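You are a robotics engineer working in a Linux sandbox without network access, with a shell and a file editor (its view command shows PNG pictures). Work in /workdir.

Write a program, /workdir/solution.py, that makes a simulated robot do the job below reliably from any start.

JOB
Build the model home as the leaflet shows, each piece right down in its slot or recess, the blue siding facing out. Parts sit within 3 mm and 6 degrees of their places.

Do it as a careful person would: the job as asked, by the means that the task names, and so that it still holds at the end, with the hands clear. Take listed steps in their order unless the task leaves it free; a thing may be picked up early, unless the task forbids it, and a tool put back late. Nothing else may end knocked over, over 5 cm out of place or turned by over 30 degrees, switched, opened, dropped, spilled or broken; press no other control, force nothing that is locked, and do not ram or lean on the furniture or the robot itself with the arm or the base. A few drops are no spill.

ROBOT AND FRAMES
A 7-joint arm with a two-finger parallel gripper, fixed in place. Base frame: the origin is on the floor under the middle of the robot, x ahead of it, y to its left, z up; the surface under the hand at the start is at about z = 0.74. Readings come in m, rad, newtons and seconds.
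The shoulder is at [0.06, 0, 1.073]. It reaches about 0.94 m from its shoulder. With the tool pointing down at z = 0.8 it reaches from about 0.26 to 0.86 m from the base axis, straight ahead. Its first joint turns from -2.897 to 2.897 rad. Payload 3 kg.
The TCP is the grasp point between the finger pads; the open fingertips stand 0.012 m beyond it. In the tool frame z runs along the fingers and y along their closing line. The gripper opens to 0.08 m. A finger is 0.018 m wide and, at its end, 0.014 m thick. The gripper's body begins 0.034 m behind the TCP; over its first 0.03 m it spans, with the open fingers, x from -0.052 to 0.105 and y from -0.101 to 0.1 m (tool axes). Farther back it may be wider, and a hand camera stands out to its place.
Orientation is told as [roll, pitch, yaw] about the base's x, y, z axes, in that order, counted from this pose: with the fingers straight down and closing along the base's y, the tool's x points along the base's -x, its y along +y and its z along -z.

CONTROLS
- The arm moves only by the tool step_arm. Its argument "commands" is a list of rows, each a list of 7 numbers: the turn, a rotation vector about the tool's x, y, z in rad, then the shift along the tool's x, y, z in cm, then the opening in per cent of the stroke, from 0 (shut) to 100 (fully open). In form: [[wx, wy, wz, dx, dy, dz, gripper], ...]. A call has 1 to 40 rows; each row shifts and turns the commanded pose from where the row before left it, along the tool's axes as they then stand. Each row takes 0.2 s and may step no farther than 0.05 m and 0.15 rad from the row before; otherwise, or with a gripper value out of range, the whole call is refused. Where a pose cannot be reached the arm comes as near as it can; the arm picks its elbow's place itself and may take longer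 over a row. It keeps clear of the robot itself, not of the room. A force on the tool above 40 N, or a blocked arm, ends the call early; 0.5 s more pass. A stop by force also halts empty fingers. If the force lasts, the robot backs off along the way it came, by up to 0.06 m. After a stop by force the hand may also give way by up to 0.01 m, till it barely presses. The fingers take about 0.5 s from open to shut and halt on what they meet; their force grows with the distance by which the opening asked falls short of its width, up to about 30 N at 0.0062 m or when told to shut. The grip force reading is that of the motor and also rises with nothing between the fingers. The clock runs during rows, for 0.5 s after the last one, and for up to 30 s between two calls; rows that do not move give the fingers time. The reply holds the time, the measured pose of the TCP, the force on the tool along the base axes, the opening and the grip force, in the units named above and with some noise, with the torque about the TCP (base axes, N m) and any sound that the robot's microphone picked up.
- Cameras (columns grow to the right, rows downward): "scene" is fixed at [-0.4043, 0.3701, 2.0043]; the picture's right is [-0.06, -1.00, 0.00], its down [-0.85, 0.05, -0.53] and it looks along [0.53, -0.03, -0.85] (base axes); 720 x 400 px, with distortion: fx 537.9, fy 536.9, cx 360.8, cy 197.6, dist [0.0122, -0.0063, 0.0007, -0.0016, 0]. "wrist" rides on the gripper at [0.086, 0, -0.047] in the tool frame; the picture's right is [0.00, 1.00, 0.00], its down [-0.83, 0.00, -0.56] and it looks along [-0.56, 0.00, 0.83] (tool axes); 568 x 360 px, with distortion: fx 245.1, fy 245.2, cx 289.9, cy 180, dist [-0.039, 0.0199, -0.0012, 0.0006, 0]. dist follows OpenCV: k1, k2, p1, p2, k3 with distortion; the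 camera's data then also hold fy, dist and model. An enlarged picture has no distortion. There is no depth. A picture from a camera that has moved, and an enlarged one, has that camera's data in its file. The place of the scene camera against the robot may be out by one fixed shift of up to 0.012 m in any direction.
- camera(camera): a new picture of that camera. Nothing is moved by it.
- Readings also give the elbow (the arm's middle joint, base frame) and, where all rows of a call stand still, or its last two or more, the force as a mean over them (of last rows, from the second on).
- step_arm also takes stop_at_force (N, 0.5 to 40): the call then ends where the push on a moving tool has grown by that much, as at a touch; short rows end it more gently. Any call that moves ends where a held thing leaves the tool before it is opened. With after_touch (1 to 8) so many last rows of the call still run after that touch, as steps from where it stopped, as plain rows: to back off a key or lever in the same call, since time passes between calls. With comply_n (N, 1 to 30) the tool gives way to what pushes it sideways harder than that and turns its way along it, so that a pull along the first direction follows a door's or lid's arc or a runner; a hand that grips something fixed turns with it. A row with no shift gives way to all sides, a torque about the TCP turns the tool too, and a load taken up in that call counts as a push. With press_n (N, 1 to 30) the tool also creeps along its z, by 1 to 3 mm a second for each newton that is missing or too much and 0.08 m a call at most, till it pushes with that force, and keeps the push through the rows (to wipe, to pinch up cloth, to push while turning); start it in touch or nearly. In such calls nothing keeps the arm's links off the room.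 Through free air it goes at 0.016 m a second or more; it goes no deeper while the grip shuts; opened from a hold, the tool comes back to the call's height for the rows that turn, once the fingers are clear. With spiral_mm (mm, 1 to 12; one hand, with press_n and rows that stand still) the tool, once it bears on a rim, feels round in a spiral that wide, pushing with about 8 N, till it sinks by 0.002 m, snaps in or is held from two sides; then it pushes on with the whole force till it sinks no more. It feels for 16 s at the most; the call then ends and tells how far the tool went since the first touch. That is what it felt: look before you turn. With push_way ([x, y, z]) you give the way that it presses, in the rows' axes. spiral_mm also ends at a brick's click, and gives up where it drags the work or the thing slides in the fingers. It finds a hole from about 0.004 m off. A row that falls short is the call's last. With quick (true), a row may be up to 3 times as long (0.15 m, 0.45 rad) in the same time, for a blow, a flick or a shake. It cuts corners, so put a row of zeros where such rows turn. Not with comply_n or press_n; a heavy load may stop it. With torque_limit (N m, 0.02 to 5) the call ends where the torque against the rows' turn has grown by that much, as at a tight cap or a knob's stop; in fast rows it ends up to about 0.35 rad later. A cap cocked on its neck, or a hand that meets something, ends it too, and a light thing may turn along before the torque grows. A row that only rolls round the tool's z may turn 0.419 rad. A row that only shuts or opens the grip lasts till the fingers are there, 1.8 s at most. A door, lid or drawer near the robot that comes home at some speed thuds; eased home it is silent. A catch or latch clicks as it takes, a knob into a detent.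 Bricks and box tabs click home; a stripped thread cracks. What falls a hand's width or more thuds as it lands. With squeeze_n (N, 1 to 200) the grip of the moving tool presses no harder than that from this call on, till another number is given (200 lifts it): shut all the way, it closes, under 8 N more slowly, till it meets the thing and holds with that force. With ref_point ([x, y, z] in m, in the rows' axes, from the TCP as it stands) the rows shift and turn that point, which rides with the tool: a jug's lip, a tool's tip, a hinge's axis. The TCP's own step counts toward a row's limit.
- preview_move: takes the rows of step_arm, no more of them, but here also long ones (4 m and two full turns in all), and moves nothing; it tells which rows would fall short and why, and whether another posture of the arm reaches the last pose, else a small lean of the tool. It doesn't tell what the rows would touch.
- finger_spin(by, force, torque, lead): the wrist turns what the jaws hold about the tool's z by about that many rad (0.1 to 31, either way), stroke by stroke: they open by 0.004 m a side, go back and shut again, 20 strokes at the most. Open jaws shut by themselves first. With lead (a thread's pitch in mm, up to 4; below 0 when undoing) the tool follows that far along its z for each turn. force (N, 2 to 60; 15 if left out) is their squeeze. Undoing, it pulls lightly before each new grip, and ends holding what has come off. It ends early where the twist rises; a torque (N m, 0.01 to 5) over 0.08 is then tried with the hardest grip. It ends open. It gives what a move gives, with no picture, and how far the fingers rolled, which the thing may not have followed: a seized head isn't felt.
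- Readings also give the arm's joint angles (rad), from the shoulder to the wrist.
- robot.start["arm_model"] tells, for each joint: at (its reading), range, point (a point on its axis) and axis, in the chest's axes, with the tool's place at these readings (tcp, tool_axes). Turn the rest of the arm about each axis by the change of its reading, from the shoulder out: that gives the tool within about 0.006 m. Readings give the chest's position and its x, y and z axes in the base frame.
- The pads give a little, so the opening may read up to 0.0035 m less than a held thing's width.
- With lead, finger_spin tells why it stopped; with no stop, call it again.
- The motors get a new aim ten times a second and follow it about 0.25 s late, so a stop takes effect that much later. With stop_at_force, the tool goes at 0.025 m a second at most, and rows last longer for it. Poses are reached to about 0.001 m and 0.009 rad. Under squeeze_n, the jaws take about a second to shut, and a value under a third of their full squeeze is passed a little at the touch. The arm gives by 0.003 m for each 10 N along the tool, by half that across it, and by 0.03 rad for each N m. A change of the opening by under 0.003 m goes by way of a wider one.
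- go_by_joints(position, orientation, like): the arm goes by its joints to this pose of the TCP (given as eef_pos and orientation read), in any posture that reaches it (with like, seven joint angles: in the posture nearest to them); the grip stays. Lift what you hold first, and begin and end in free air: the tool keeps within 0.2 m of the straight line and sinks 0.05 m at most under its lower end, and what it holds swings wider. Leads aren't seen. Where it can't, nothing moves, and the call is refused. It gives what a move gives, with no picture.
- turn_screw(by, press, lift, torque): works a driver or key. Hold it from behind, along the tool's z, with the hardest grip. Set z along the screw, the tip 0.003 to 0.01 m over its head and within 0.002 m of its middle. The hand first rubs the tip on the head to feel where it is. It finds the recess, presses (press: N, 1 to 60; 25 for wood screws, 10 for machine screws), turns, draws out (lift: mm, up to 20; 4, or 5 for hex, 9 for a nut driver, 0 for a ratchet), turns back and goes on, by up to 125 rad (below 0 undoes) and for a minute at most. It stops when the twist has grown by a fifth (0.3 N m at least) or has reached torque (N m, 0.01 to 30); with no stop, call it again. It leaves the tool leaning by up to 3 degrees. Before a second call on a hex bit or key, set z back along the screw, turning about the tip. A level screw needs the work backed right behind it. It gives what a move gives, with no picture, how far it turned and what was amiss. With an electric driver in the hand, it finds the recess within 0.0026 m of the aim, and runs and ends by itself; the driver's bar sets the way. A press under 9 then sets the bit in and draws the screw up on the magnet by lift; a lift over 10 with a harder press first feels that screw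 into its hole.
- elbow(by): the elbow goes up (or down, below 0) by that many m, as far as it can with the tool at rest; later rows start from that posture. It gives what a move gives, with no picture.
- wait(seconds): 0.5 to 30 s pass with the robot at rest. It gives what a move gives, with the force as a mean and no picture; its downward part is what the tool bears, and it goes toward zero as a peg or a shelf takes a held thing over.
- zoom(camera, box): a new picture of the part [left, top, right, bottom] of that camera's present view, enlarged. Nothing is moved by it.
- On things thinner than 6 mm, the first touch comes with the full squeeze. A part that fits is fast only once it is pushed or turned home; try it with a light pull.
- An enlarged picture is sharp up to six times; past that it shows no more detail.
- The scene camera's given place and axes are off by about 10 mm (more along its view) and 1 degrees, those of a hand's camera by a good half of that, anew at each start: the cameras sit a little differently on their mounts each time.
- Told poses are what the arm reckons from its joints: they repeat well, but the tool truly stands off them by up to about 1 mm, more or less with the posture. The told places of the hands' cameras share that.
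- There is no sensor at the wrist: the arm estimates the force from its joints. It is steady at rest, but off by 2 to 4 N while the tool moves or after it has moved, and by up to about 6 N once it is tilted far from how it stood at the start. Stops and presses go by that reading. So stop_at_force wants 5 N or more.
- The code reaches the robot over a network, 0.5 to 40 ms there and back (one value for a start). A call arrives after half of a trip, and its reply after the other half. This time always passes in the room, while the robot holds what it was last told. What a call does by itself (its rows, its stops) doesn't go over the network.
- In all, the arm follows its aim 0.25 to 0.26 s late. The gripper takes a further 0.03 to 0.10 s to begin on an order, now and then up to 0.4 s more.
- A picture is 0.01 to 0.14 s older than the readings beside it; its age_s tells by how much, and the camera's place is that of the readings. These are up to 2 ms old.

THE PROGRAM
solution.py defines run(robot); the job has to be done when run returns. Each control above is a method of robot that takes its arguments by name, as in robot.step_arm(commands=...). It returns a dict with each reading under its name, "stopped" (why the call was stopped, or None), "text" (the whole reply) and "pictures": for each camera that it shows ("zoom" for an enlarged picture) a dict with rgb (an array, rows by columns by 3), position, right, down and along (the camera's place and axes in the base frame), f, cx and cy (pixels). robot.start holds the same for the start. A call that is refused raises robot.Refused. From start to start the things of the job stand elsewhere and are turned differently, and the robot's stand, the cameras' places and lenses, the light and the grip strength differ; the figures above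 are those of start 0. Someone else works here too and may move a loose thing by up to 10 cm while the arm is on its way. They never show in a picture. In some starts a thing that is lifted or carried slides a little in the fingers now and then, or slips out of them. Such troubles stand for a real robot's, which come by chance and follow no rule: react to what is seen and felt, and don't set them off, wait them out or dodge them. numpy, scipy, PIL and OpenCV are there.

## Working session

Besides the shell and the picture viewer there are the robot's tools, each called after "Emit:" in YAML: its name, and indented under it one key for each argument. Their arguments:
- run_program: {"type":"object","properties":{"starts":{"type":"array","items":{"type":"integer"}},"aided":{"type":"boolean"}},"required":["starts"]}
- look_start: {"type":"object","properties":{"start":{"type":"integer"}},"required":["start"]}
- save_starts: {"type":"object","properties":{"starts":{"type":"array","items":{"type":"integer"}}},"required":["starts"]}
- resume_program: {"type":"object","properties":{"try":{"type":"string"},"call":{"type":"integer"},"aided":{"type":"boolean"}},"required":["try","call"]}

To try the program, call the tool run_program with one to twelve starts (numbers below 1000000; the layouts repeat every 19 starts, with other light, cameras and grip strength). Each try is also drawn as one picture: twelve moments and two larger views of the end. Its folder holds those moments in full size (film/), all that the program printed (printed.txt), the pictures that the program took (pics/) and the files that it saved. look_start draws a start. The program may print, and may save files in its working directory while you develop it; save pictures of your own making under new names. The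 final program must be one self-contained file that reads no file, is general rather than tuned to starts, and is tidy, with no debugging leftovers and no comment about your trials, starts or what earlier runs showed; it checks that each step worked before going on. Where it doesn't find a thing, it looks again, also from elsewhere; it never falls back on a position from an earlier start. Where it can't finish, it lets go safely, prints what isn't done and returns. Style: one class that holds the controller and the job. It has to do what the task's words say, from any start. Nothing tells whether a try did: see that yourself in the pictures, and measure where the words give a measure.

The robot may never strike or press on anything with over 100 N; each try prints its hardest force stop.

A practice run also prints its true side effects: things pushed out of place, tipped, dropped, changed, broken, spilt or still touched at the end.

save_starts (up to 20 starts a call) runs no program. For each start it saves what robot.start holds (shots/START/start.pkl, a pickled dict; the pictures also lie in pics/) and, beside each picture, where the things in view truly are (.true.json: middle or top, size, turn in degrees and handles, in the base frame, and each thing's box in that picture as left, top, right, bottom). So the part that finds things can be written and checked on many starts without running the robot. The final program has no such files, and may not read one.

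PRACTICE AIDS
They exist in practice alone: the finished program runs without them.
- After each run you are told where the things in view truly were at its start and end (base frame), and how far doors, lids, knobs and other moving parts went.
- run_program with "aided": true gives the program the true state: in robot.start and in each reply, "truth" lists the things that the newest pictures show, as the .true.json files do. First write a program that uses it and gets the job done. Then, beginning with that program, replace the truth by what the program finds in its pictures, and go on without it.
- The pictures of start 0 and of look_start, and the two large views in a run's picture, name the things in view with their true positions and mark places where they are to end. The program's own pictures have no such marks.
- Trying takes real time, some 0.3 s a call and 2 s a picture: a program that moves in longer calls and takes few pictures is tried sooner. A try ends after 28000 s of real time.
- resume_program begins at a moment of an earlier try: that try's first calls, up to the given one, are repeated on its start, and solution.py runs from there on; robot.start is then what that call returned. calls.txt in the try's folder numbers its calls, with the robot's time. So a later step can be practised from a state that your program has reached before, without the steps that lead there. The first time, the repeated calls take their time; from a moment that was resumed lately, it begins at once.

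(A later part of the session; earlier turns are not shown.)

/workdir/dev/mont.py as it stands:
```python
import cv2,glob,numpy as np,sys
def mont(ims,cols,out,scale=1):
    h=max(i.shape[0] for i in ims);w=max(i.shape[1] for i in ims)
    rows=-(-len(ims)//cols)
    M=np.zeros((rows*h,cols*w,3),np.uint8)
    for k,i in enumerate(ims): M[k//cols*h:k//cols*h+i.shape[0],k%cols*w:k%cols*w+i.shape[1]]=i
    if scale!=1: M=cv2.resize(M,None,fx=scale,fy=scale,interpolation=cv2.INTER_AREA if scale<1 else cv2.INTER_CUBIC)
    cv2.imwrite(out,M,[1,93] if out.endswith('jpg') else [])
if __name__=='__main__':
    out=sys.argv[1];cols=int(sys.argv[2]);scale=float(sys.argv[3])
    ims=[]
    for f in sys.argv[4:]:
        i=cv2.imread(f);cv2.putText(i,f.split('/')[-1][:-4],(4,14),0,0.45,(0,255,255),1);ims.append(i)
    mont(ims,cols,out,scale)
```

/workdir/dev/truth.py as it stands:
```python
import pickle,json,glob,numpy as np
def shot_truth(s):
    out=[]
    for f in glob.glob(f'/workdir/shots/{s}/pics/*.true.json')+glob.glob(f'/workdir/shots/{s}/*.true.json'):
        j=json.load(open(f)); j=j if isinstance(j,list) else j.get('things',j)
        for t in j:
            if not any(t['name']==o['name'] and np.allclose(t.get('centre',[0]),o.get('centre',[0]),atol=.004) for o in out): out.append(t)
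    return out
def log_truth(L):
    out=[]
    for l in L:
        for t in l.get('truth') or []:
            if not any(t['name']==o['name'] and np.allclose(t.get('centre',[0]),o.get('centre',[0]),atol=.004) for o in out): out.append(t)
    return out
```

```bash
cd /workdir; sed -n 1,430p dev/src/50_builder.py
```

```text
# ---------------------------------------------------------------- the controller and the job

LINK_RADIUS = 62.0
ROOMY = 9.0
CLEAR, SURE, LIKELY = 1.65, 1.4, 1.15

# The doubt in a pose's three shifts and three turns.
ON_TABLE = (4, 4, 0.6, 0.004, 0.004, 0.1)
ANYHOW = (3, 3, 3, 0.1, 0.1, 0.1)
AS_EXAMINED = (1, 1, 0.1, 0.002, 0.002, 0.02)
AS_SIGHTED = (1, 1, 0.6, 0.0015, 0.0015, 0.005)
IN_FINGERS = (0.8, 0.7, 2.5, 0.004, 0.04, 0.006)

# Where to try a piece's place, one time after another: along and across the finger pads.
FEELERS = ((0, 0), (-0.8, 0), (1.3, 0.9), (-1.3, -0.9), (1.3, -0.9), (-1.3, 0.9), (3, 0), (-3, 0))
HOVER = 90.0

# How to bend a way at its middle: outward from the shoulder, to the left and up.
DETOURS = (None, (-100, 0, 70), (-40, -120, 40), (-40, 120, 40), (-200, 0, 140), (-80, -220, 80), (-80, 220, 80))


class Setback(Exception):
    """A step did not work out and has to be tried anew."""


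class Impasse(Exception):
    """The job cannot be finished."""


def is_lying(piece, pose):
    return piece.name in SMALL and pose is not None and pose[2, 2] < 0.7


def no_plan():
    return Record(merit=-np.inf, hold=None, rest=None)


class Builder:
    """Moves the arm, keeps track of where everything is and builds the home."""

    def __init__(self, robot):
        self.robot = robot
        self.arm = arm_from(robot.start)
        self.read(robot.start)
        self.aim, self.opening = self.tool, 80.0
        self.wrist = robot.start['pictures']['wrist']
        self.told_mount = inverse(self.tool) @ self.told_pose(self.wrist)
        self.mount, self.bias = np.eye(4), np.zeros(3)
        self.white = np.float32([-0.06, 0.06, 5.28])
        self.plot = self.rack = self.leaflet = self.table_top = self.table_room = None
        self.house, self.plot_lost = PLOT, False
        self.held = self.grip = self.traced = self.held_width = None
        self.pieces = [Record(step=step, name=name, body=SHAPES[name], home=home, aside=aside, slot=None, racked=name in WALLS,
                              pose=None, refuge=None, guesses=[], trail=[], tried=[], felt_home=False, placed=False)
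                       for step, (name, home, aside) in enumerate(BUILD)]
        for name, slot in IN_RACK:
            next(piece for piece in self.pieces if piece.name == name and piece.slot is None).slot = slot

    # ------------------------------------------------------------ moving

    def read(self, reply):
        self.tool = twist(1000 * np.array(reply['eef_pos']))
        self.tool[:3, :3] = Rotation.from_euler('xyz', reply['orientation']).as_matrix() * (-1, 1, -1)
        self.joints = np.array(reply['joint angles'])
        self.width = 1000 * reply['width']
        self.force = np.array(reply['force'])
        self.stopped = reply['stopped']

    def rows(self, commands, **options):
        """Runs rows of a turn and a shift in mm, with the present opening."""
        commands = [[*map(float, row[:3]), *(float(mm) / 10 for mm in row[3:]), self.opening / 0.8] for row in commands]
        self.read(self.robot.step_arm(commands=commands, **options))

    def glide(self, goal, pace=25.0, **options):
        """Moves the tool straight to a pose, so many mm a row. True if nothing stopped it."""
        way, turn = (goal - self.aim)[:3, 3], turn_of(inverse(self.aim) @ goal)
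        count = int(np.clip(np.ceil(max(np.linalg.norm(way) / pace, np.linalg.norm(turn) / 0.1)), 1, 39))
        commands = [[*turn / count, *way / count @ (self.aim @ twist(turn=turn * k / count))[:3, :3]] for k in range(count)]
        self.rows(commands + [[0] * 6], **options)
        if not self.stopped:
            self.aim = goal
        elif options and np.linalg.norm(turn) < 0.02:
            self.aim = at(*unit(way) * (unit(way) @ (self.tool - goal)[:3, 3])) @ goal
        else:
            self.aim = self.tool
        return not self.stopped

    def reach(self, goal, pace=25.0):
        """Glides through free air and takes out any miss beyond the arm's own coarseness."""
        for _ in range(3):
            if not self.glide(goal, pace):
                return False
            miss = (goal - self.tool)[:3, 3]
            if np.hypot(*miss[:2]) < 1.0 and abs(miss[2]) < 1.5 and np.linalg.norm(turn_of(inverse(goal) @ self.tool)) < 0.012:
                return True
            self.aim = self.tool
        return np.linalg.norm(miss) < 3.0

    def set_fingers(self, opening):
        self.opening = float(np.clip(opening, 0, 80))
        self.rows([[0] * 6] * 2)

    def hop(self, joints):
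        """Goes to a posture by the joints, or else straight to its tool pose."""
        goal = forward(self.arm, joints)[0]
        angles = Rotation.from_matrix(goal[:3, :3] * (-1, 1, -1)).as_euler('xyz')
        try:
            self.read(self.robot.go_by_joints(position=(goal[:3, 3] / 1000).tolist(), orientation=angles.tolist(),
                                              like=joints.tolist()))
            self.aim = self.tool if self.stopped else goal
            return not self.stopped
        except self.robot.Refused:
            return self.reach(goal)

    def obstacles(self, without=None, ahead=False):
        """Everything known to stand on the table, as (shape, pose) pairs; ahead: at that piece's turn."""
        things = [(PLOT, self.plot), (RACK, self.rack), self.leaflet or (None, None)]
        things += [(piece.body, self.plot @ piece.home if piece.placed or (ahead and piece.step < without.step) else piece.pose)
                   for piece in self.pieces if piece is not without and piece is not self.held]
        return [thing for thing in things if thing[1] is not None]

    def room(self, joints, obstacles):
        """How much room the hand, what it holds and the forearm have in a posture."""
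        tool = forward(self.arm, joints)[0]
        points = [PALM.hull[::3], fingers(round(max(self.opening, self.width))).hull[::6]]
        if self.held:
            points.append(apply(self.grip, self.held.body.hull[::2]))
        return min(clearance(apply(tool, np.concatenate(points)), obstacles),
                   clearance(link_points(self.arm, joints), obstacles, 60 + LINK_RADIUS) - LINK_RADIUS)

    def routes(self, goal):
        """Ways to a pose, the lowest and most direct first: a pose to rise to, and postures to pass from there."""
        final, lowest = posture(self.arm, goal), min(self.aim[2, 3], goal[2, 3])
        rises = (0, 15, 30, 50, 70, 95, 120, 150, 190, 240, 300, 380) if final is not None else ()
        for detour, rise in itertools.product(DETOURS, rises):
            start, end = (at(z=max(lowest + rise - pose[2, 3], 0)) @ pose for pose in (self.aim, goal))
            first, last = follow(self.arm, start, self.joints), follow(self.arm, end, final)
            if first is None:
                start, first = self.aim, self.joints
            stops = [first, last]
            if detour and last is not None:
                middle = forward(self.arm, (first + last) / 2)[0]
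                bend = apply(at(yaw=heading(middle[:3, 3])), detour)
                stops.insert(1, settle(self.arm, at(*bend) @ middle, (first + last) / 2))
            if all(joints is not None for joints in stops):
                yield start, stops

    def travel(self, goal):
        """Brings the tool to a pose: up as far as need be, across by the joints, and down."""
        obstacles, best = self.obstacles() + [TABLE_TOP], (0, None, None)
        for start, stops in self.routes(goal):
            room = min(self.room(joints, obstacles) for joints in stepping(stops, 0.05))
            best = best_of([best, (room - 0.5 * len(stops), start, stops)])
            if room > 22:
                break
        room, start, stops = best
        if room < 5:
            raise Setback('there is no free way for the arm')
        arrived = start[2, 3] - self.aim[2, 3] < 1 or self.glide(start)
        for joints in stepping(stops, (0.6, 0.5, 1, 0.7, 1, 1, 2.2))[1:]:
            arrived = arrived and self.hop(joints)
        if not (arrived and (np.allclose(self.aim[:3, 3], goal[:3, 3], atol=0.5) or self.reach(goal))):
            raise Setback(f'the arm was stopped on its way ({self.stopped})')

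    # ------------------------------------------------------------ looking

    @staticmethod
    def told_pose(picture):
        pose = twist(1000 * np.array(picture['position']))
        pose[:3, :3] = Rotation.from_matrix(np.array([picture[k] for k in ('right', 'down', 'along')]).T).as_matrix()
        return pose

    def place_camera(self, view):
        """Gives a view its camera's and tool's pose as they are best known."""
        view.told = at(*-self.bias) @ view.reported
        view.camera, view.tool = view.told @ self.mount, view.told @ inverse(self.told_mount)
        view.screens = [(fingers(round(view.width), 3), view.tool), (PALM_ALONE, view.tool)]
        view.white = self.white
        return view

    def photograph(self, box):
        picture = self.robot.zoom(camera='wrist', box=[float(side) for side in box])['pictures']['zoom']
        rgb = np.ascontiguousarray(picture['rgb'][..., :3])
        return self.place_camera(Record(
            rgb=rgb, image=np.log(np.float32(rgb) + 25), focal=picture['f'], maps={}, width=self.width,
            centre=np.array([picture['cx'], picture['cy']]), reported=self.told_pose(picture), reading=self.tool))

    def look(self, points, margin=10.0):
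        """A picture enlarged on some points, with so many mm around them."""
        lens = Record(camera=self.tool @ self.told_mount @ self.mount, focal=self.wrist['f'],
                      centre=np.array([self.wrist['cx'], self.wrist['cy']]))
        size = np.array(self.wrist['rgb'].shape[1::-1], float)
        pixels, spare = project(lens, points), margin * scale(lens, points.mean(0))
        low, high = np.clip(pixels.min(0) - spare, 0, size), np.clip(pixels.max(0) + spare, 0, size)
        half = size / 2 * np.clip(((high - low) / size).max(), 0.2, 1)
        middle = np.clip((low + high) / 2, half, size - half)
        return self.photograph([*(middle - half), *(middle + half)])

    def vantage(self, point, distance, yaw, tilt=0.0, slant=0.42):
        """The tool pose that puts the camera so far from a point, which it sees this far off the fingers' line."""
        pose = hand_pose((0, 0, 0), yaw, tilt)
        eye = (self.told_mount @ self.mount)[:3, 3]
        return at(*(point - apply(pose, eye + distance * np.array([-np.sin(slant), 0, np.cos(slant)])))) @ pose

    def go_and_face(self, point, distance, yaws, tilts=(0.0, 0.2, -0.2, 0.4, 0.6), slant=0.42):
        """Goes to the first free vantage on a point among some yaws; returns that yaw, or None."""
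        obstacles = self.obstacles() + [TABLE_TOP]
        for farther, yaw, tilt in itertools.product((0, 70, 150), yaws, tilts):
            goal = self.vantage(point, distance + farther, yaw, tilt, slant)
            joints = posture(self.arm, goal)
            if joints is not None and self.room(joints, obstacles) > 30:
                self.travel(goal)
                return yaw
        return None

    def survey(self, offset=0.0):
        """Pictures of all the table within reach, from high up."""
        self.set_fingers(80)
        angles = np.radians([-40, -10, 20, 50, 80]) + offset
        if heading(self.tool[:3, 3]) > angles.mean():
            angles = angles[::-1]
        views = []
        self.reach(at(z=max(0, TABLE + 400 - self.aim[2, 3])) @ self.aim)
        for angle in angles:
            self.travel(hand_pose(polar(430, angle, TABLE + 460), angle, -0.2))
            views += [self.photograph((142, top, 426, top + 180)) for top in (0, 140)]
        return views

    def free_spots(self, others, spacing, middle=(400, 100), reach=900):
        """Spots on the table around a point, within the arm's reach and beside the other things."""
        spots = np.array([*middle[:2], TABLE]) + lattice(reach, spacing)
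        spots = spots[charted(self.table_top, spots) & (np.linalg.norm((spots - SHOULDER)[:, :2], axis=1) < 980)]
        for other, pose in others:
            local = apply(inverse(pose), spots)[:, :2]
            spots = spots[~((local > other.low[:2] - 5) & (local < other.high[:2] + 5)).all(1)]
        return spots

    def grounded(self, spots):
        """The points on the table, the plot or the rack that lie under some spots."""
        spots = spots * (1, 1, 0) + TABLE * UP
        for body, pose in filter(is_fixture, self.obstacles()):
            for level in (LAWN, RACK_TOP, FLOOR):
                probes = apply(inverse(pose), spots) * (1, 1, 0) + (level - 0.5) * UP
                spots[gaps(body.planes, probes).min(1) < 0, 2] = TABLE + level
        return spots

    def search_table(self, body, poses, views, others, *area, anywhere=False):
        """The distinct poses in which the views may show a body beside the others, the likeliest first.

        The body is looked for on the table; anywhere means on the plot and the rack as well.
        """
        spots = self.free_spots([thing for thing in others if not (anywhere and is_fixture(thing))], 1.5 * grain(body), *area)
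        found = []
        for score, pose in search(body, poses, views, [], self.grounded(spots) if anywhere else spots):
            distinct = all(apart(body.middle, pose, other) > 25 for other in found)
            if score > 0.3 and distinct and (anywhere or clearance(apply(pose, body.hull), filter(is_fixture, others)) > -2):
                found.append(pose)
        return found

    def look_around(self, pose, body):
        """A picture from high up of a body and of all the places to which it may have been moved."""
        middle, reach = apply(pose, body.middle), 110 + body.radius
        self.go_and_face(middle, 380, heading(middle) + np.array([0, 0.8, -0.8]))
        return self.look(middle + lattice(reach, reach), 0)

    def find_plot(self, views):
        """Finds the plot, and on it learns how the camera really sits on the hand."""
        for guess in self.search_table(PLOT, turns(PLOT), views, [])[:2]:
            middle, close = apply(guess, (0, 0, FLOOR)), []
            angle = heading(middle)
            self.note('guess', None, guess, clearest(PLOT, guess, views, 1), '')
            pairs = self.find_leaflet(angle)
            for turn, tilt, slant, aside in ((-1.5, 0, 0.45, 0), (0, -0.15, 0.7, -70), (0, 0.5, 0.4, 0),
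                                             (0, -0.15, 0.7, 70), (1.5, 0, 0.45, 0)):
                point = middle + aside * np.array([-np.sin(angle), np.cos(angle), 0])
                if self.go_and_face(point, 290, [angle + k * turn for k in (1, 0.7, 0.4)], [tilt], slant) is not None:
                    close.append(self.look(middle + lattice(110, 110), 0))
            self.learn_told_mount(views + close)
            mount, plot, used = calibrate([self.place_camera(v) for v in close + clearest(PLOT, guess, views, 2)], guess)
            self.note('calibrate', None, plot, close, used)
            if used >= 4:
                self.mount, self.plot = mount, standing(plot)
                self.leaflet = leaning_board(triangulate(*map(self.place_camera, pairs)), angle) or self.leaflet
                return True
        return False

    def learn_told_mount(self, views):
        """Relates the camera's told poses, which are the finer ones, to the tool's readings."""
        slopes = np.concatenate([np.c_[view.reading[:3, :3], np.eye(3)] for view in views])
        offsets = np.concatenate([(view.reported - view.reading)[:3, 3] for view in views])
        shift, self.bias = np.linalg.lstsq(slopes, offsets, rcond=None)[0].reshape(2, 3)
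        turn = Rotation.from_matrix([(inverse(view.reading) @ view.reported)[:3, :3] for view in views]).mean()
        self.told_mount = twist(shift, turn.as_rotvec())

    def find_leaflet(self, angle):
        """Measures the leaflet's stand, the one tall thing near the plot, from a pair of pictures."""
        self.leaflet = None
        for tilt, radius in ((0.45, 480), (0.3, 580)):
            pair = []
            for side in (-45, 45):
                self.travel(hand_pose(polar(radius, angle + side / radius, TABLE + 430), angle, tilt))
                pair.append(self.photograph((85, 20, 483, 272)))
            self.leaflet = leaning_board(triangulate(*pair), angle)
            if self.leaflet:
                break
        return pair

    def find_pieces(self, views):
        """Gives the rack and every piece its likeliest places in the survey."""
        for rack in self.search_rack(views)[:1]:
            self.put_rack(rack)
        for name in ('roof', 'bed', 'tree', 'porch', 'sofa', 'steps', 'bathtub', 'kitchen counter'):
            for piece in (piece for piece in self.pieces if piece.name == name):
                piece.pose, *piece.guesses = self.search_piece(piece, views)[:3] or [None]

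    def search_rack(self, views, *area):
        body = assembled(RACK, [(piece.body, piece.slot) for piece in self.pieces if piece.racked], 8)
        poses = self.search_table(body, turns(body), views, [(PLOT, self.plot)], *area)[:2]
        return [pose @ at(yaw=flip) for pose in poses for flip in (0, np.pi)]

    def put_rack(self, rack):
        self.rack = rack
        for piece in self.pieces:
            if piece.racked:
                piece.pose = rack @ piece.slot

    def search_piece(self, piece, views, *area, fallen=False):
        return self.search_table(piece.body, attitudes(piece.name, fallen), views, self.obstacles(piece), *area, anywhere=fallen)

    def sightings(self, piece, views, *area):
        """The poses in which the views may show a piece: in its rack, standing on the table, or fallen."""
        for rack in self.search_rack(views, *area)[:3] if piece.racked else ():
            self.put_rack(rack)
            yield piece.pose
        if not piece.trail:
            yield from self.search_piece(piece, views, *area)[:3]
        if piece.trail or not area:
            yield from self.search_piece(piece, views, *area, fallen=True)[:3]

    def likely_poses(self, piece):
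        """Where a piece may be: where it was, near there or along the way it was carried, as surveyed, or anywhere."""
        last = piece.pose
        if last is not None:
            yield last
            for pose in piece.trail or [self.rack if piece.racked else last]:
                view = self.look_around(pose, RACK if piece.racked else piece.body)
                yield from self.sightings(piece, [view], pose[:3, 3], 130)
        yield from piece.guesses
        yield from self.sightings(piece, self.survey(0.26))

    def view_twice(self, body, pose, screens):
        """Close pictures of a body from two sides on which little hides it."""
        middle, skin, distance, views = apply(pose, body.middle), apply(pose, body.skin[::5]), 190 + 0.6 * body.radius, []

        def drawback(yaw):
            eye = (self.vantage(middle, distance, yaw) @ self.told_mount)[:3, 3]
            unseen = np.any([hidden(*screen, eye, skin) for screen in screens], 0).mean()
            return abs(wrap(yaw - heading(middle))) + 6 * unseen

        yaws = sorted(yaw_of(pose) + QUARTER * np.arange(4), key=drawback)
        for _ in range(2):
            taken = self.go_and_face(middle, distance, yaws)
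            if taken is not None:
                views.append(self.look(apply(pose, body.corners), 20))
                yaws = [yaw for yaw in yaws if abs(np.sin(yaw - taken)) > 0.6] + [taken + 0.5, taken - 0.5]
        return views

    def possible(self, body, pose, others):
        """Whether a pose leaves a body above the ground, and most of it outside the other pieces."""
        points = apply(pose, body.hull)
        ground, inside = self.grounded(points)[:, 2], np.zeros(len(points), bool)
        for other, there in itertools.filterfalse(is_fixture, others):
            inside |= gaps(other.planes, apply(inverse(there), points)).min(1) < 0
        return inside.mean() < 0.45 and np.percentile(ground - 8 * (ground > TABLE) - points[:, 2], 93) < 5

    def match(self, piece, guess, views, screens):
        """How surely the views show a piece near a guessed pose, and its pose in them.

        Unless it clearly stands as guessed, it is also tried on its other sides and leaning.
        """
        body, middle = piece.body, apply(guess, piece.body.middle)

        def judged(pose, play, doubt):
            pose = fit(body, pose, views, screens, play, reaches=(1.5, 1.2, 0.9, 0.9))
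            if not self.possible(body, pose, screens):
                return 0, pose
            merit = likeness(body, pose, views, screens) * min(1, exposed(body, pose, views, screens) / 0.4) - doubt
            if apart(body.middle, pose, self.plot @ piece.home) < 6:
                merit += 0.25 * (piece.felt_home + (piece.name in WALLS))
            return merit, pose

        flips = [guess] + ([] if piece.name in LIKE_TURNS else [swivelled(guess, middle, np.pi * UP)])
        matches = [judged(climb(body, pose, views, screens, 3, 0.7), ON_TABLE, 0) for pose in flips]
        if best_of(matches)[0] < CLEAR:
            if piece.name in SMALL or piece.trail:
                spots = self.grounded(middle + lattice(9 * grain(body), 1.5 * grain(body)))
                found = search(body, attitudes(piece.name, True), views, screens, spots)
                matches += [judged(climb(body, pose, views, screens, 1.5, 0.7), ON_TABLE, 0.05) for _, pose in found[:6]]
            likeliest = [pose for _, pose in sorted(matches, key=lambda match: -match[0])]
            for pose in [guess] + likeliest[:4 if piece.trail else 1]:
                blur = max(grain(body), 2.8) if piece.trail else 2.8
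                matches.append(judged(climb(body, pose, views, screens, blur, 0.7, 3, pose[:3, :3].T), ANYHOW, 0.08))
        self.note('examine', piece, best_of(matches)[1], views, ' '.join('%.2f' % m[0] for m in matches))
        return best_of(matches)

    def examine(self, piece, guess):
        """Takes a close look at where a piece may be; returns how surely it is there, and its pose."""
        screens = self.obstacles(piece)
        views = self.view_twice(piece.body, guess, screens)
        return self.match(piece, guess, views, screens) if views else (0, guess)

    def note(self, *what):
        pass

    def locate(self, piece):
        """Makes sure of where a piece is, going through its likely poses until one is beyond doubt."""
        best, seen, middle = (0, None), [], piece.body.middle
        for guess in self.likely_poses(piece):
            if all(apart(piece.body.corners, guess, other) > 5 for other in seen):
                merit, pose = self.examine(piece, guess)
                if merit > 0.9 and apart(middle, pose, guess) > 15:
                    merit, pose = self.examine(piece, pose)
                seen.append(pose)
                best = best_of([best, (merit, pose)])
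                if merit > SURE:
                    break
        if best[0] < LIKELY:
            raise Impasse(f'the {piece.name} was not found')
        piece.pose, piece.trail = best[1], []
```

```bash
cd /workdir; sed -n 431,922p dev/src/50_builder.py | head -c 29500
```

```text
    def sight_plot(self):
        """Corrects the plot's pose from a picture; False if that shows the plot to be elsewhere."""
        view, start = self.look(apply(self.plot, self.house.corners), 0), self.plot
        screens = [(piece.body, view.tool @ self.grip if piece is self.held else piece.pose)
                   for piece in self.pieces if not piece.placed and piece.pose is not None]
        if visible_edges(self.house, start, view, screens).weights.sum() < 25:
            return True
        matches = []
        for guess, doubt in ((start, 0), (climb(self.house, start, [view], screens, 3, 0.75), 0.08)):
            pose = fit(self.house, guess, [view], screens, AS_SIGHTED, reaches=(1.8, 1.2, 0.9, 0.9))
            matches.append((support(self.house, pose, [view], screens, least=25) - doubt, pose))
        merit, pose = best_of(matches)
        self.note('plot', None, pose, [view], ' '.join('%.2f' % m[0] for m in matches))
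        if merit > 0.4:
            self.plot = standing(pose)
        return merit > 0.4

    def find_plot_again(self):
        """Finds the plot at or near where it was."""
        last, beside = self.plot, [self.leaflet] if self.leaflet else []
        moved_to = self.search_table(self.house, turns(PLOT), [self.look_around(last, PLOT)], beside, last[:3, 3], 130)
        for self.plot in moved_to[:2] + [last]:
            middle = apply(self.plot, self.house.middle)
            if self.go_and_face(middle, 300, heading(middle) + np.array([0, 0.8, -0.8])) is not None and self.sight_plot():
                return
        raise Impasse('the plot was not found again')

    def pads(self):
        """A frame in the tool's, at the held piece's middle: along the finger pads, across them and up."""
        frame = at(*apply(self.grip, self.held.body.middle))
        along = unit(np.cross((0, 1, 0), UP @ self.tool[:3, :3]))
        frame[:3, :3] = np.c_[along, (0, 1, 0), np.cross(along, (0, 1, 0))]
        return frame

    def sight_held(self):
        """Checks that the piece is still held, sees how it lies across the pads and follows a slide down them."""
        self.check_grip()
        body, screens = self.held.body, self.obstacles()
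        points = apply(self.grip, body.hull)
        view = self.look(apply(self.tool, points[points[:, 0] < 85]), 11)
        slide = slide_since(self.traced, view, screens) if self.traced else 0
        self.grip = at(*-slide * UP @ view.tool[:3, :3]) @ self.grip
        pose, frame = view.tool @ self.grip, view.tool @ self.pads()
        seen = fit(body, pose, [view], screens, IN_FINGERS, frame, reaches=(1.8, 1.4, 1.0, 0.7, 0.7))
        share = support(body, seen, [view], screens, 0.5)
        self.note('held', self.held, seen, [view], '%.2f' % share)
        if slide:
            self.note('slid', self.held, seen, [], round(slide, 1))
        if share > 0.42:
            self.grip = nudged(self.grip, self.pads(), step_to(pose, seen, frame) * (0, 1, 0, 0, 0, 1))
        if slide or not self.traced:
            self.traced = trace(body, seen, view, screens)

    # ------------------------------------------------------------ picking and placing

    def shaft(self, tool):
        """How high the arm can move straight above a tool pose (0: not enough), and its postures at both ends."""
        for rise in (HOVER, HOVER / 2):
            high = posture(self.arm, at(z=rise) @ tool)
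            low = follow(self.arm, at(z=-4) @ tool, high)
            if low is not None:
                return rise, [low, high]
        return 0, []

    def ease(self, tool, opening, obstacles, in_place=False):
        """How freely the open hand stands at a pose, about in mm; 18 is ample."""
        palm = apply(tool, PALM.hull)
        height = palm[:, 2].min() - TABLE
        around = min(clearance(palm, obstacles, 20), 4 + height / 2 if height > 3.5 else 0)
        if not charted(self.table_room, palm[palm[:, 2] < TABLE + 25]).all():
            around = min(around, max(around / 2, 3))
        beside = [thing for thing in obstacles if not (in_place and thing[0] is PLOT)]
        return min(around, 3 * clearance(apply(tool, fingers(round(opening)).hull[::2]), beside, 6), 18)

    @staticmethod
    def ways_to_hold(piece, pose):
        return lying_holds(piece.body, pose) if is_lying(piece, pose) else holds(piece.name)

    def plan_carry(self, piece, start, end, obstacles, ways=None):
        """The best hold on a piece that leaves the hand free and within reach at a start, an end, or both."""
        count, plans = 1 if start is None or is_lying(piece, start) else LIKE_TURNS.get(piece.name, 1), []
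        for hold in ways or self.ways_to_hold(piece, start):
            there = 18 if end is None else self.ease(end @ hold.pose, hold.width + 7, obstacles, True)
            for like in [at(yaw=2 * np.pi * turn / count) for turn in range(count)] if there > 2.5 else ():
                tools = [pose @ turn @ hold.pose for pose, turn in ((start, like), (end, np.eye(4))) if pose is not None]
                here = 18 if start is None else self.ease(tools[0], hold.opening, obstacles)
                if here > 2.5:
                    failures = sum(abs(tools[0] - other)[:3].max(0) @ (1, 1, 1, 0.02) < 0.7 for other in piece.tried)
                    merit = min(here, there) + 0.2 * (here + there) - hold.cost - 8 * failures
                    plans.append(Record(merit=merit, hold=hold, like=like, tools=tools, rest=None))
        best = no_plan()
        for plan in sorted(plans, key=lambda plan: -plan.merit):
            if plan.merit < best.merit:
                break
            rises, ends = zip(*map(self.shaft, plan.tools))
            if min(rises):
                ends = np.concatenate(ends)
                plan.merit -= 0.5 * abs(ends[0, 6] - ends[-2, 6]) + 10 * strain(ends) + 0.1 * (HOVER - min(rises))
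                free = min(clearance(link_points(self.arm, joints), obstacles, 80) for joints in ends) > LINK_RADIUS + 5
                if free and plan.merit > best.merit:
                    best = plan
        return best

    def plan_onward(self, piece, side, frame, obstacles, ways=None):
        """The carry for a piece that rests on a side in a frame: to its place if it is upright, else a tip upward."""
        if not side:
            return self.plan_carry(piece, frame, self.plot @ piece.home, obstacles, ways)
        hold, leaning = tipping(piece.name, side)
        plan = self.plan_carry(piece, frame @ resting_poses(piece.name)[side], frame @ leaning, obstacles, [hold])
        plan.rest = frame @ leaning
        return plan

    def rests(self, piece, obstacles):
        """A few open spots on the table where a piece can be set down."""
        spots = self.free_spots(obstacles, 13)
        spots = spots[charted(self.table_room, spots) > piece.body.radius + 8]
        radius = np.linalg.norm((spots - SHOULDER)[:, :2], axis=1)
        room = np.array([clearance(spot[None] + 10 * UP, obstacles, 130) for spot in spots])
        chosen = []
        for i in np.argsort(0.25 * abs(radius - 540) - room):
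            if len(chosen) < 5 and room[i] > piece.body.radius + 8 and all(np.linalg.norm(spots[i] - c) > 60 for c in chosen):
                chosen.append(spots[i])
        return chosen

    def plan_rest(self, piece):
        """How to move a piece to a rest from which it can well be carried on when its turn comes."""
        now, then, side = self.obstacles(piece), self.obstacles(piece, ahead=True), self.footing(piece)[0]
        first = self.plan_carry(piece, piece.pose, None, now)
        if first.merit < 0:
            ways = [askew(hold, piece.body, skew * piece.pose[2, :3])
                    for hold in self.ways_to_hold(piece, piece.pose) for skew in (-0.6, -0.3, 0.3, 0.6)]
            first = max(first, self.plan_carry(piece, piece.pose, None, now, ways), key=lambda plan: plan.merit)
        last, best, bar = self.plan_carry(piece, None, self.plot @ piece.home, then), no_plan(), -np.inf
        for spot in self.rests(piece, now + then) if first.hold and last.hold else ():
            for frame in (at(*spot, turn * np.pi / 6) for turn in range(12)):
                onward, rest = self.plan_onward(piece, side, frame, then, [last.hold]), frame @ resting_poses(piece.name)[side]
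                plan = self.plan_carry(piece, piece.pose, rest, now, [first.hold]) if onward.hold else onward
                if plan.merit + onward.merit > bar:
                    best, bar = plan, plan.merit + onward.merit
                    best.rest, best.merit = rest, min(plan.merit, onward.merit)
        return best

    def plan_wall(self, piece, start, obstacles):
        """How to carry a wall by its faces: to its place, or else to its slot in the rack."""
        plan = self.plan_carry(piece, start, self.plot @ piece.home, obstacles)
        for turn in (0, np.pi):
            if plan.merit < 0:
                rest = self.rack @ piece.slot @ at(yaw=turn)
                detour = self.plan_carry(piece, start, rest, obstacles)
                if detour.merit > plan.merit + 4 and apart(piece.body.middle, start, rest) > 10:
                    plan, plan.rest = detour, rest
        return plan

    def plan_upending(self, piece, obstacles):
        """How to stand a wall that lies flat on its end in an empty slot, where its faces can be gripped."""
        walls, best, bar = [other for other in self.pieces if other.name in WALLS], no_plan(), -np.inf
        slots = [(self.rack @ other.slot, other) for other in walls if not other.racked]
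        slots += [(self.plot @ other.home, other) for other in walls if not other.placed]
        ways = [hold for hold in edge_holds(piece.name) if self.ease(piece.pose @ hold.pose, hold.opening, obstacles) > 2.5]
        for rest in (slot @ end for slot, owner in slots for end in on_end(piece.name, 2 * owner.body.high[0]) if ways):
            plan = self.plan_carry(piece, piece.pose, rest, obstacles, ways)
            if plan.merit + 12 > bar and clearance(apply(rest, piece.body.hull), itertools.filterfalse(is_fixture, obstacles)) > 4:
                merit = plan.merit + min(self.plan_wall(piece, rest, obstacles).merit, 12)
                if merit > bar:
                    best, bar, best.rest = plan, merit, rest
        return best

    def plan(self, piece):
        """How to carry a piece on: directly, or by way of a rest if it isn't level or that gives much more room."""
        (side, frame), obstacles = self.footing(piece), self.obstacles(piece)
        if piece.name in WALLS:
            plan = self.plan_wall(piece, piece.pose, obstacles)
            return plan if plan.hold else self.plan_upending(piece, obstacles)
        plan = no_plan()
        if frame is not None or not side:
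            plan = self.plan_onward(piece, side, piece.pose if frame is None else frame, obstacles)
            plan.merit -= 20 * (piece.pose[2, 2] < 0.995 and not side)
        if plan.merit < ROOMY:
            detour = self.plan_rest(piece)
            plan = detour if detour.merit > plan.merit + (1.5 if side else 5) else plan
        return plan

    def hemmed_in(self, piece):
        """Whether a piece will be much harder to take hold of at its turn than it is now."""
        then = self.plan_carry(piece, piece.pose, None, self.obstacles(piece, ahead=True)).merit
        return then < ROOMY and self.plan_carry(piece, piece.pose, None, self.obstacles(piece)).merit > then + 5

    def blocker(self, piece):
        """A loose piece that keeps the hand from this one, if there is any."""
        if self.plan_carry(piece, piece.pose, None, self.obstacles(piece)).hold:
            return None
        loose = [other for other in self.pieces[piece.step + 1:] if other.name not in WALLS and other.pose is not None]
        for other in sorted(loose, key=lambda other: apart(np.zeros(3), other.pose, piece.pose))[:3]:
            obstacles = [thing for thing in self.obstacles(piece) if thing[1] is not other.pose]
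            if self.plan_carry(piece, piece.pose, None, obstacles).hold:
                return other
        return None

    @staticmethod
    def footing(piece):
        """The side on which a piece rests, and the frame on the table or in the rack in which it does.

        There is no such frame if the piece leans or lies on something else.
        """
        poses = resting_poses(piece.name)
        side = int(np.argmax([pose[2, :3] @ piece.pose[2, :3] for pose in poses]))
        frame, level = piece.pose @ inverse(poses[side]), TABLE + RACK_FLOOR * (piece.name in WALLS and not side)
        return side, standing(frame, level) if abs(frame[2, 3] - level) < 3.5 and frame[2, 2] > 0.995 else None

    def pick(self, piece, plan):
        """Takes a piece up, and checks that it is between the fingers."""
        body, hold, (side, frame) = piece.body, plan.hold, self.footing(piece)
        if hold is None:
            raise Setback('there is no way to take hold of it')
        if frame is not None:
            piece.pose = frame @ resting_poses(piece.name)[side]
        grasp = piece.pose @ plan.like @ hold.pose
        piece.tried.append(grasp)
        rise = apply(piece.pose, body.corners)[:, 2].max() - apply(grasp, fingers(0).corners)[:, 2].min()
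        self.travel(at(z=rise + 25) @ grasp)
        self.set_fingers(hold.opening)
        view, screens = self.look(apply(piece.pose, body.corners)), self.obstacles(piece)
        pose = fit(body, piece.pose, [view], screens, AS_EXAMINED, reaches=(1.8, 1.5, 1.2, 0.9, 0.9))
        share = support(body, pose, [view], screens, 0.9)
        self.note('pick', piece, pose, [view], '%.2f merit %.1f tilt %.2f side %d%s final %s' % (share, plan.merit, np.arccos(min(1, -grasp[2, 2])), side, '?' * (frame is None), plan.rest is None))
        if share < 0.48:
            raise Setback('it has moved')
        if piece.racked:
            racks = [pose @ at(yaw=turn) @ inverse(piece.slot) for turn in (0, np.pi)]
            self.put_rack(standing(min(racks, key=lambda rack: apart(RACK.corners, rack, self.rack))))
        piece.pose = pose @ plan.like
        self.close_on(piece, hold, rise)
        if piece.refuge is None or apart(body.corners, piece.pose, self.plot @ piece.home) > 25:
            piece.refuge = piece.pose
        self.sight_held()
        self.glide(at(z=18) @ self.aim, 4)
        self.check_grip()

    def close_on(self, piece, hold, rise):
        """Lowers the open fingers about a piece and shuts them. For a flat wall they first feel for the ground."""
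        grasp = piece.pose @ hold.pose
        if self.reach(at(z=rise + 8) @ grasp):
            self.glide(grasp, 4, stop_at_force=8)
        if np.linalg.norm((self.tool - grasp)[:3, 3]) > 2.5:
            self.glide(at(z=rise + 25) @ self.aim)
            raise Setback('the hand met something')
        if piece.name in WALLS and hold.width > TAB:
            self.glide(at(z=-3.5) @ grasp, 0.5, stop_at_force=5)
            self.glide(at(z=self.tool[2, 3] - self.aim[2, 3] + 0.3) @ self.aim)
        self.set_fingers(0)
        self.note('grasp', piece, piece.pose, [], '%.1f z %.1f' % (self.width, (self.tool - grasp)[2, 3]))
        if not -3.5 - hold.give < self.width - hold.width < 1.5:
            self.set_fingers(hold.opening)
            self.glide(at(z=rise + 25) @ self.aim)
            raise Setback('the fingers missed it')
        off = inverse(self.tool) @ grasp
        self.grip = twist(off[:3, 3] * (1, 0, 1), turn_of(off) * (0, 1, 0)) @ inverse(hold.pose)
        self.held, self.held_width, self.traced = piece, self.width, None
        piece.racked = piece.felt_home = False

    def dropped(self):
        return self.width < self.held_width - 2.5

    def check_grip(self):
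        if self.dropped():
            raise Setback('it slipped out of the fingers')

    def over(self, place, rise, shift=(0, 0)):
        """The tool pose that has the held piece so high above a place, shifted along and across the pads."""
        tool = at(z=rise) @ place @ inverse(self.grip)
        return at(*(tool @ self.pads())[:3, :2] @ shift) @ tool

    def height_over(self, place):
        return (self.tool @ self.grip - place)[2, 3]

    def take_aim(self):
        """Looks at the held piece and at the plot below it."""
        self.sight_held()
        if not self.sight_plot():
            self.plot_lost = True
            raise Setback('the plot has been moved')

    def push_down(self, place, force):
        """Lowers the held piece gently till it bears on something; returns its height over the place."""
        self.glide(at(z=-self.height_over(place) - 2 - force / 3) @ self.aim, 0.7, stop_at_force=force)
        self.note('down', self.held, self.tool @ self.grip, [], '%.1f %s' % (self.height_over(place), bool(self.stopped)))
        self.check_grip()
        return self.height_over(place)

    def gauge(self, floor):
        """Stands a held wall on a floor for a moment, which levels it and tells how low it hangs."""
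        self.reach(self.over(floor, 10), 4)
        height = self.push_down(floor, 6)
        self.note('gauge', self.held, self.tool @ self.grip, [], round(height, 1))
        if abs(height) > 1:
            self.grip = at(*-height * UP @ self.tool[:3, :3]) @ self.grip
        self.glide(at(z=5) @ self.aim, 3)

    def slide_in(self, place, depth, shift, aside):
        """Dips one corner of a wall's tab into its slot, draws it to the slot's end and lowers the rest."""
        half = foot(self.held.body)[:, 0].max()
        way = 1 if aside @ place[:2, 0] + 0.5 * shift[0] >= 0 else -1
        tipped = twist((way * half, 0, 0), (0, way * (0.02 + 3.5 / half), 0)) @ at(-way * half)
        entry, end = (place @ at(way * k * (1.7 + half / 80 + 0.6 * abs(shift[0]))) @ tipped for k in (-1.1, 0.7))
        self.reach(self.over(entry, depth + 3, (0, shift[1])), 3)
        self.note('entry', self.held, self.tool @ self.grip, [], shift)
        if self.glide(self.over(entry, depth - 4.5, (0, shift[1])), 0.7, stop_at_force=6):
            self.glide(self.over(end, depth - 4.5), 0.7, stop_at_force=6)
            self.note('end', self.held, self.tool @ self.grip, [], '%s %s' % (bool(self.stopped), self.force))
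            drawn = inverse(place @ tipped) @ self.tool @ self.grip
            self.glide(self.over(place @ at(drawn[0, 3] - 0.5 * way), depth - 6), 0.7, stop_at_force=8)

    def feel_in(self, place, depth, shift):
        """Lowers the held piece onto its place. On the rim, one that stands firmly feels round for the opening."""
        self.reach(self.over(place, depth + 3, shift), 3)
        self.note('entry', self.held, self.tool @ self.grip, [], shift)
        if self.push_down(place, 5) > 0.3 * depth and self.held.name in SMALL - {'tree'}:
            self.rows([[0] * 6] * 2, press_n=10, spiral_mm=3, push_way=(-UP @ self.tool[:3, :3]).tolist())
            self.aim = self.tool
            self.note('spiral', self.held, self.tool @ self.grip, [], '%.1f %s' % (self.height_over(place), self.force))

    def insert(self, place, depth, aside, take_aim):
        """Brings the held piece down into a place, which is asked for anew after each look.

        After some tries, partly in will do: let go, the piece settles or can be gripped afresh.
        The roof has play between the walls and is simply set down on them.
        """
        wall, long = self.held.name in WALLS and place()[2, 2] > 0.9, self.held.body.radius > 120
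        for attempt, shift in enumerate(FEELERS):
            take_aim()
            if wall and not attempt:
                self.gauge(at(*aside, depth) @ place())
            if wall and (attempt or long):
                self.slide_in(place(), depth, shift, aside)
            else:
                self.feel_in(place(), depth, shift)
            enough = (0.3 if attempt < 3 else 0.7) * depth
            if self.held.name == 'roof' or (self.height_over(place()) < depth - 0.5 and self.push_down(place(), 12) < enough):
                return
            self.glide(at(z=max(depth + 8 - self.height_over(place()), 3)) @ self.aim, 3)
        raise Setback('it does not go into its place')

    def place(self):
        """Sets the held piece down in its place and lets go."""
        piece = self.held
        depth, aside = DEPTHS[piece.name], self.plot[:2, :2] @ piece.aside
        headroom = max(self.shaft(self.over(self.plot @ piece.home, 0))[0], HOVER / 2)
        rise = min(max(self.house.high[2] - piece.home[2, 3], depth) + 24, headroom)
        self.travel(self.over(at(*aside) @ self.plot @ piece.home, rise))
        self.take_aim()
        approach = at(*aside) @ self.plot @ piece.home
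        self.reach(self.over(approach, rise))
        if not self.glide(self.over(approach, depth + 14), 5, stop_at_force=8):
            self.check_grip()
            raise Setback('it met something above its place')
        self.insert(lambda: self.plot @ piece.home, depth, aside, self.take_aim)
        piece.felt_home = self.height_over(self.plot @ piece.home) < min(0.3 * depth, 2)
        self.let_go()

    def seated(self, piece):
        """Whether a piece, as just seen, is right down in its place and the right way round.

        The arm feels depth more finely than the camera sees it, so a piece that was felt to go home may look less exact.
        """
        if apart(piece.body.middle, piece.pose, self.plot @ piece.home) > 20:
            return False
        self.sight_plot()
        off, like = inverse(self.plot @ piece.home) @ piece.pose, LIKE_TURNS.get(piece.name, 1)
        lift, shift = apply(off, foot(piece.body))[:, 2].max(), np.linalg.norm(off[:2, 3])
        self.note('inspect', piece, piece.pose, [], 'lift %.1f shift %.1f tilt %.1f' % (lift, shift, np.degrees(np.arccos(min(1, off[2, 2])))))
        down = lift < 4.5 and off[2, 2] > 0.99 if piece.felt_home else lift < 2.3 and off[2, 2] > 0.997
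        leeway = min(1.7 + 0.3 * len(piece.tried), 3) if piece.name == 'roof' else 3
        return down and shift < leeway and abs(wrap(like * yaw_of(off))) < 0.3 * like

    def set_down(self, place):
        """Stands the held piece on the table or in a spare slot, and lets go."""
        self.travel(self.over(place, 35))
        if self.held.name in WALLS and abs(place[2, 1]) < 0.06:
            self.insert(lambda: place, TAB, 6 * place[:2, 1], self.sight_held)
        else:
            self.sight_held()
            self.reach(self.over(place, 16), 5)
            self.push_down(place, 8)
        self.let_go()

    def let_go(self):
        piece, self.held = self.held, None
        piece.pose = self.tool @ self.grip
        rise = apply(piece.pose, piece.body.corners)[:, 2].max() - apply(self.tool, fingers(0).corners)[:, 2].min()
        self.glide(at(z=min(self.tool[2, 3] - self.aim[2, 3], 4)) @ self.aim)
        self.set_fingers(self.held_width + 8)
        self.glide(at(z=rise + 25) @ self.aim, 8)

    def recover(self):
        """After a setback: notes where a lost piece may have fallen or puts a held one back, and finds a moved plot."""
        piece = self.held
        if piece:
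            self.glide(at(z=30) @ self.aim, 6)
            if self.dropped():
                start, end = piece.pose, self.tool @ self.grip
                count = int(np.linalg.norm((end - start)[:2, 3]) / 160 + 1.5)
                piece.trail = [at(*spot, yaw_of(end)) for spot in self.grounded(np.linspace(end[:3, 3], start[:3, 3], count))]
                piece.pose, piece.guesses, self.held = piece.trail[0], [start], None
            else:
                self.set_down(piece.refuge)
        if self.plot_lost:
            self.find_plot_again()
            self.plot_lost = False

    # ------------------------------------------------------------ the job

    def get_bearings(self):
        """Finds the table, the plot, the leaflet and the pieces."""
        for offset in (0.0, 0.26):
            views = self.survey(offset)
            self.white = np.float32(np.median(table_tones(views), 0))
            self.table_top, self.table_room = chart_table([self.place_camera(view) for view in views])
            if self.find_plot(views):
                self.table_top, self.table_room = chart_table([self.place_camera(view) for view in views])
                return self.find_pieces(views)
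        raise Impasse('the plot was not found')

    def move_aside(self, piece):
        """Moves a piece to a rest where it will be easy to take hold of. True once that is done."""
        plan = self.plan_rest(piece)
        if plan.hold:
            self.pick(piece, plan)
            self.set_down(plan.rest)
        return True

    def install(self, piece):
        """Takes a piece one carry further toward its place. True once it is seen to sit there."""
        if self.seated(piece):
            piece.placed = True
            self.house = assembled(PLOT, [(other.body, other.home) for other in self.pieces if other.placed], 5)
            return True
        plan = self.plan(piece)
        blocker = None if plan.hold else self.blocker(piece)
        if blocker:
            self.persist(self.move_aside, blocker)
        else:
            self.pick(piece, plan)
            if plan.rest is None:
                self.place()
            else:
                self.set_down(plan.rest)
        return False

    def persist(self, step, piece):
        """Looks at a piece and does a step with it, again and again till the step says that it is done."""
        for _ in range(12):
            try:
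                self.recover()
                self.locate(piece)
                if step(piece):
                    return
            except Setback as setback:
                print(f'{piece.name}: {setback}')
        raise Impasse(f'the {piece.name} could not be put in its place')

    def build(self):
        """Puts all pieces in place in the leaflet's order. What the walls would hem in is moved before they go up."""
        self.get_bearings()
        first_wall = next(piece for piece in self.pieces if piece.name in WALLS)
        for piece in self.pieces:
            for later in self.pieces[piece.step:] if piece is first_wall else ():
                if later.name not in WALLS and later.pose is not None and self.hemmed_in(later):
                    self.persist(self.move_aside, later)
            self.persist(self.install, piece)

    def retire(self):
        """Puts down what is still held, takes the hand clear and says what isn't done."""
        if self.held:
            try:
                self.plot_lost = False
                self.recover()
            except Setback:
                self.glide(at(z=TABLE - self.aim[2, 3]) @ self.aim, 15, stop_at_force=6)
                self.let_go()
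        self.glide(at(z=max(0, TABLE + 260 - self.aim[2, 3])) @ self.aim)
        missing = [piece.name for piece in self.pieces if not piece.placed]
        print('Not in place: ' + ', '.join(missing) if missing else 'The model home is built.')


def run(robot):
    builder = Builder(robot)
    try:
        builder.build()
    except (Impasse, Setback) as trouble:
        print(f'Stopped: {trouble}')
    finally:
        builder.retire()
```

```bash
cd /workdir; cat dev/core.py; ls runs | tail -30; cat dev/n.sh; cat /tmp/t.py
```

```text
import glob,os,pickle,sys
for f in sorted(glob.glob('/workdir/dev/src/[0-8]*.py')): exec(compile(open(f).read(),f,'exec'))
sys.path.insert(0,'/workdir/dev')
from mont import mont
from truth import log_truth
np.set_printoptions(suppress=True,linewidth=200,precision=2)
def eefpose(r):
    P=np.eye(4);P[:3,:3]=Rotation.from_euler('xyz',r['orientation']).as_matrix()@np.diag([-1.,1,-1]);P[:3,3]=1000*np.array(r['eef_pos']);return P
def oldview(l,white=np.zeros(3,np.float32)):
    c=l['pic'];P=np.eye(4);P[:3,:3]=Rotation.from_matrix(np.array([c['right'],c['down'],c['along']]).T).as_matrix();P[:3,3]=1000*c['position']
    tool=eefpose(l['r'])
    return Record(rgb=c['rgb'],image=np.log(np.float32(c['rgb'])+25),focal=c['f'],centre=np.array([c['cx'],c['cy']]),told=P,camera=P,tool=tool,screens=[(fingers(round(1000*l['r']['width']),3),tool)],maps={},white=white,tag=l['tag'])
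def overlay(v,items,screens=[],k=1):
    im=cv2.resize(v.rgb[:,:,::-1],None,fx=k,fy=k,interpolation=cv2.INTER_CUBIC)
    for b,p in items:
        e=visible_edges(b,p,v,screens)
        for q,w in zip(e.pixels,e.weights): cv2.circle(im,tuple(int(x) for x in ((q+.5)*k-.5)*16),14,(255,0,255) if w==1 else (0,255,255),-1,cv2.LINE_AA,4)
    return im
def tpose(t,z=TABLE): return at(1000*t['centre'][0],1000*t['centre'][1],z,np.radians(t['yaw']))
def table_white(views):
    t=np.concatenate([log_colours(v.rgb[::6,::6]).reshape(-1,3) for v in views])
    t=t[(t[:,2]>4.7)&(abs(t[:,0]+.08)<.17)&(abs(t[:,1]-.06)<.14)]
    return np.float32(np.median(t,0))
def load(s):
    L=pickle.load(open(f'/workdir/runs/009_start{s}/log.pkl','rb'));T=log_truth(L)
    V=[oldview(l) for l in L if 'pic' in l];w=table_white([v for v in V if v.tag=='survey'])
    for v in V: v.white=w
    return V,T
STARTS=[19,20,22,24,25,27,28,32,33,34,35,37]
def loadrun(d):
    d=glob.glob(f'/workdir/runs/{d}*')[0];L=pickle.load(open(d+'/log.pkl','rb'));V=[]
    for v in L['views']:
        v=Record(**v);v.rgb=np.ascontiguousarray(cv2.imdecode(v.png,1)[...,::-1]);v.maps={};v.image=np.log(np.float32(v.rgb)+25)
        v.screens=[(fingers(round(v.width),3),v.tool),(PALM_ALONE,v.tool)];V.append(v)
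    return L,V
def screens_of(e,V,own=False):
    s=[(PLOT,e['plot'])]*(e['kind']!='plot')+[(RACK,e['rack'])]*(e['rack'] is not None)+[(SHAPES[n],p) for n,p,me in e['things'] if p is not None and not me]
    if e['held'] and e['kind']=='plot': s.append((SHAPES[e['held']],V[e['views'][0]].tool@e['grip']))
    return s
def shownotes(d,pick,out='/workdir/dev/a.jpg',cols=4,k=.8):
    L,V=loadrun(d);ims=[]
    for e in L['log']:
        if e['views'] and pick(e):
            for i in e['views']:
                im=overlay(V[i],[(SHAPES.get(e['name'],PLOT),e['pose'])],screens_of(e,V));cv2.putText(im,f"#{V[i].n} {e['kind']} {e['name']}",(4,16),0,.55,(0,255,255),2);ims.append(im)
    if out: mont(ims,cols,out,k)
    return ims
def rebuild(d,n,cls=None):
    """A Builder in the state of the last log entry up to call n."""
    L=pickle.load(open(glob.glob(f'/workdir/runs/{d}*')[0]+'/log.pkl','rb'))
    st=pickle.load(open(glob.glob(f'/workdir/runs/{d}*')[0]+'/start.pkl','rb')) if os.path.exists(glob.glob(f'/workdir/runs/{d}*')[0]+'/start.pkl') else pickle.load(open(f"/workdir/shots/{int(d.split('start')[1])%19}/start.pkl",'rb'))
    B=(cls or Builder)(Record(start=st));e=[e for e in L['log'] if e['n']<=n][-1]
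    B.mount,B.told_mount,B.bias,B.white=L['mount'],L['told_mount'],L['bias'],L['white'];B.table_top,B.table_room=L['charts']
    B.leaflet=L['leaflet'] and (Record(**L['leaflet'][0]),L['leaflet'][1]);B.plot,B.rack=e['plot'],e['rack'];B.tool,B.aim,B.grip=e['tool'],e['aim'],e['grip']
    for p,q in zip(B.pieces,e['poses']):
        p.pose=q;p.placed=p.step in e['placed']
        p.racked=p.slot is not None and not p.placed and q is not None and apart(p.body.middle,q,B.rack@p.slot)<8
    if e['held']: B.held=B.pieces[e['step']] if e['step'] is not None else None
    B.house=assembled(PLOT,[(o.body,o.home) for o in B.pieces if o.placed],5);B.joints=posture(B.arm,B.tool)
    return B,e,L
def plan_map(B,extra=[]):
    im=np.where(B.table_top,200,90).astype(np.uint8);im[B.table_room>0]=235
    im=cv2.cvtColor(cv2.resize(im,None,fx=2.5,fy=2.5,interpolation=cv2.INTER_NEAREST),cv2.COLOR_GRAY2BGR)
    px=lambda p:np.int32((p[...,1::-1]+CHART_REACH)/2)
    for b,p in B.obstacles()+extra:
        for s in b.solids: cv2.polylines(im,[cv2.convexHull(px(apply(p,np.concatenate(s.faces[:2]))))],True,(0,0,200),1)
    cv2.circle(im,tuple(int(v) for v in px(SHOULDER)),5,(255,0,0),-1);cv2.circle(im,tuple(int(v) for v in px(SHOULDER)),400,(255,0,0),1)
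    return im[::-1,::-1][:600,100:800].copy()
018_start110
018_start111
018_start112
018_start113
018_start114
018_start115
019_start116
019_start117
019_start118
019_start119
019_start120
019_start121
019_start122
019_start123
019_start124
019_start126
019_start129
019_start131
020_start125
020_start127
020_start128
020_start130
020_start132
020_start133
020_start134
020_start135
020_start138
020_start140
020_start145
020_start148
# usage: n.sh run pattern
sed -e 's/(array(//; s/ vs truth//; s/np.float64//g; s/  */ /g; s/\[ /[/g' /workdir/runs/$1*/notes.txt | grep -E "${2:-.}" | cut -c1-170
exec(open('/workdir/dev/core.py').read())
import re,collections
rows=[]
for d in sorted(glob.glob('runs/01[6-9]*')+glob.glob('runs/020*')):
    log=pickle.load(open(d+'/log.pkl','rb'))['log'];txt=open(d+'/notes.txt').read()
    slips=[int(n) for n in re.findall(r'#(\d+) >>> tree: (?:it slipped|the arm was)',txt)]
    anyslip=len(re.findall(r'>>> (?!tree).*(?:slipped|held thing)',txt));slid=len(re.findall(r' slid ',txt))
    for i,e in enumerate(log):
        if e['kind']=='grasp' and e['name']=='tree' and e['pose'][2,2]>.9 and i+1<len(log) and log[i+1]['kind']=='held':
            j=i+1;tl=[]
            while j<len(log) and log[j]['kind'] not in('examine',):
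                if log[j]['kind']=='held' and log[j]['truth']:
                    T=[t for t in log[j]['truth'] if t['name']=='model tree']
                    if T: tl.append(min(T,key=lambda t:np.linalg.norm(1000*np.array(t['centre'])-log[j]['pose'][:3,3]))['tilt'])
                j+=1
            end=log[j]['n'] if j<len(log) else 1e9
            h=inverse(log[i+1]['grip']);tilt=np.arctan2(-h[2,0],-h[2,2]);pad=apply(h,(0,0,7))[2]
            rows.append((d[-12:],e['n'],float(e['info'].split()[0]),round(tilt,2),round(pad,1),max(tl or [0]),any(e['n']<s<end for s in slips),anyslip,slid))
for r in rows:
    if r[5]>=3 or r[6]: print(r)
c=collections.defaultdict(lambda:[0,0,0])
for r in rows:
    k=(round(abs(r[3])/.17),r[4]>26);c[k][0]+=1;c[k][1]+=r[5]>=3;c[k][2]+=r[6]
print(sorted(c.items()))
```

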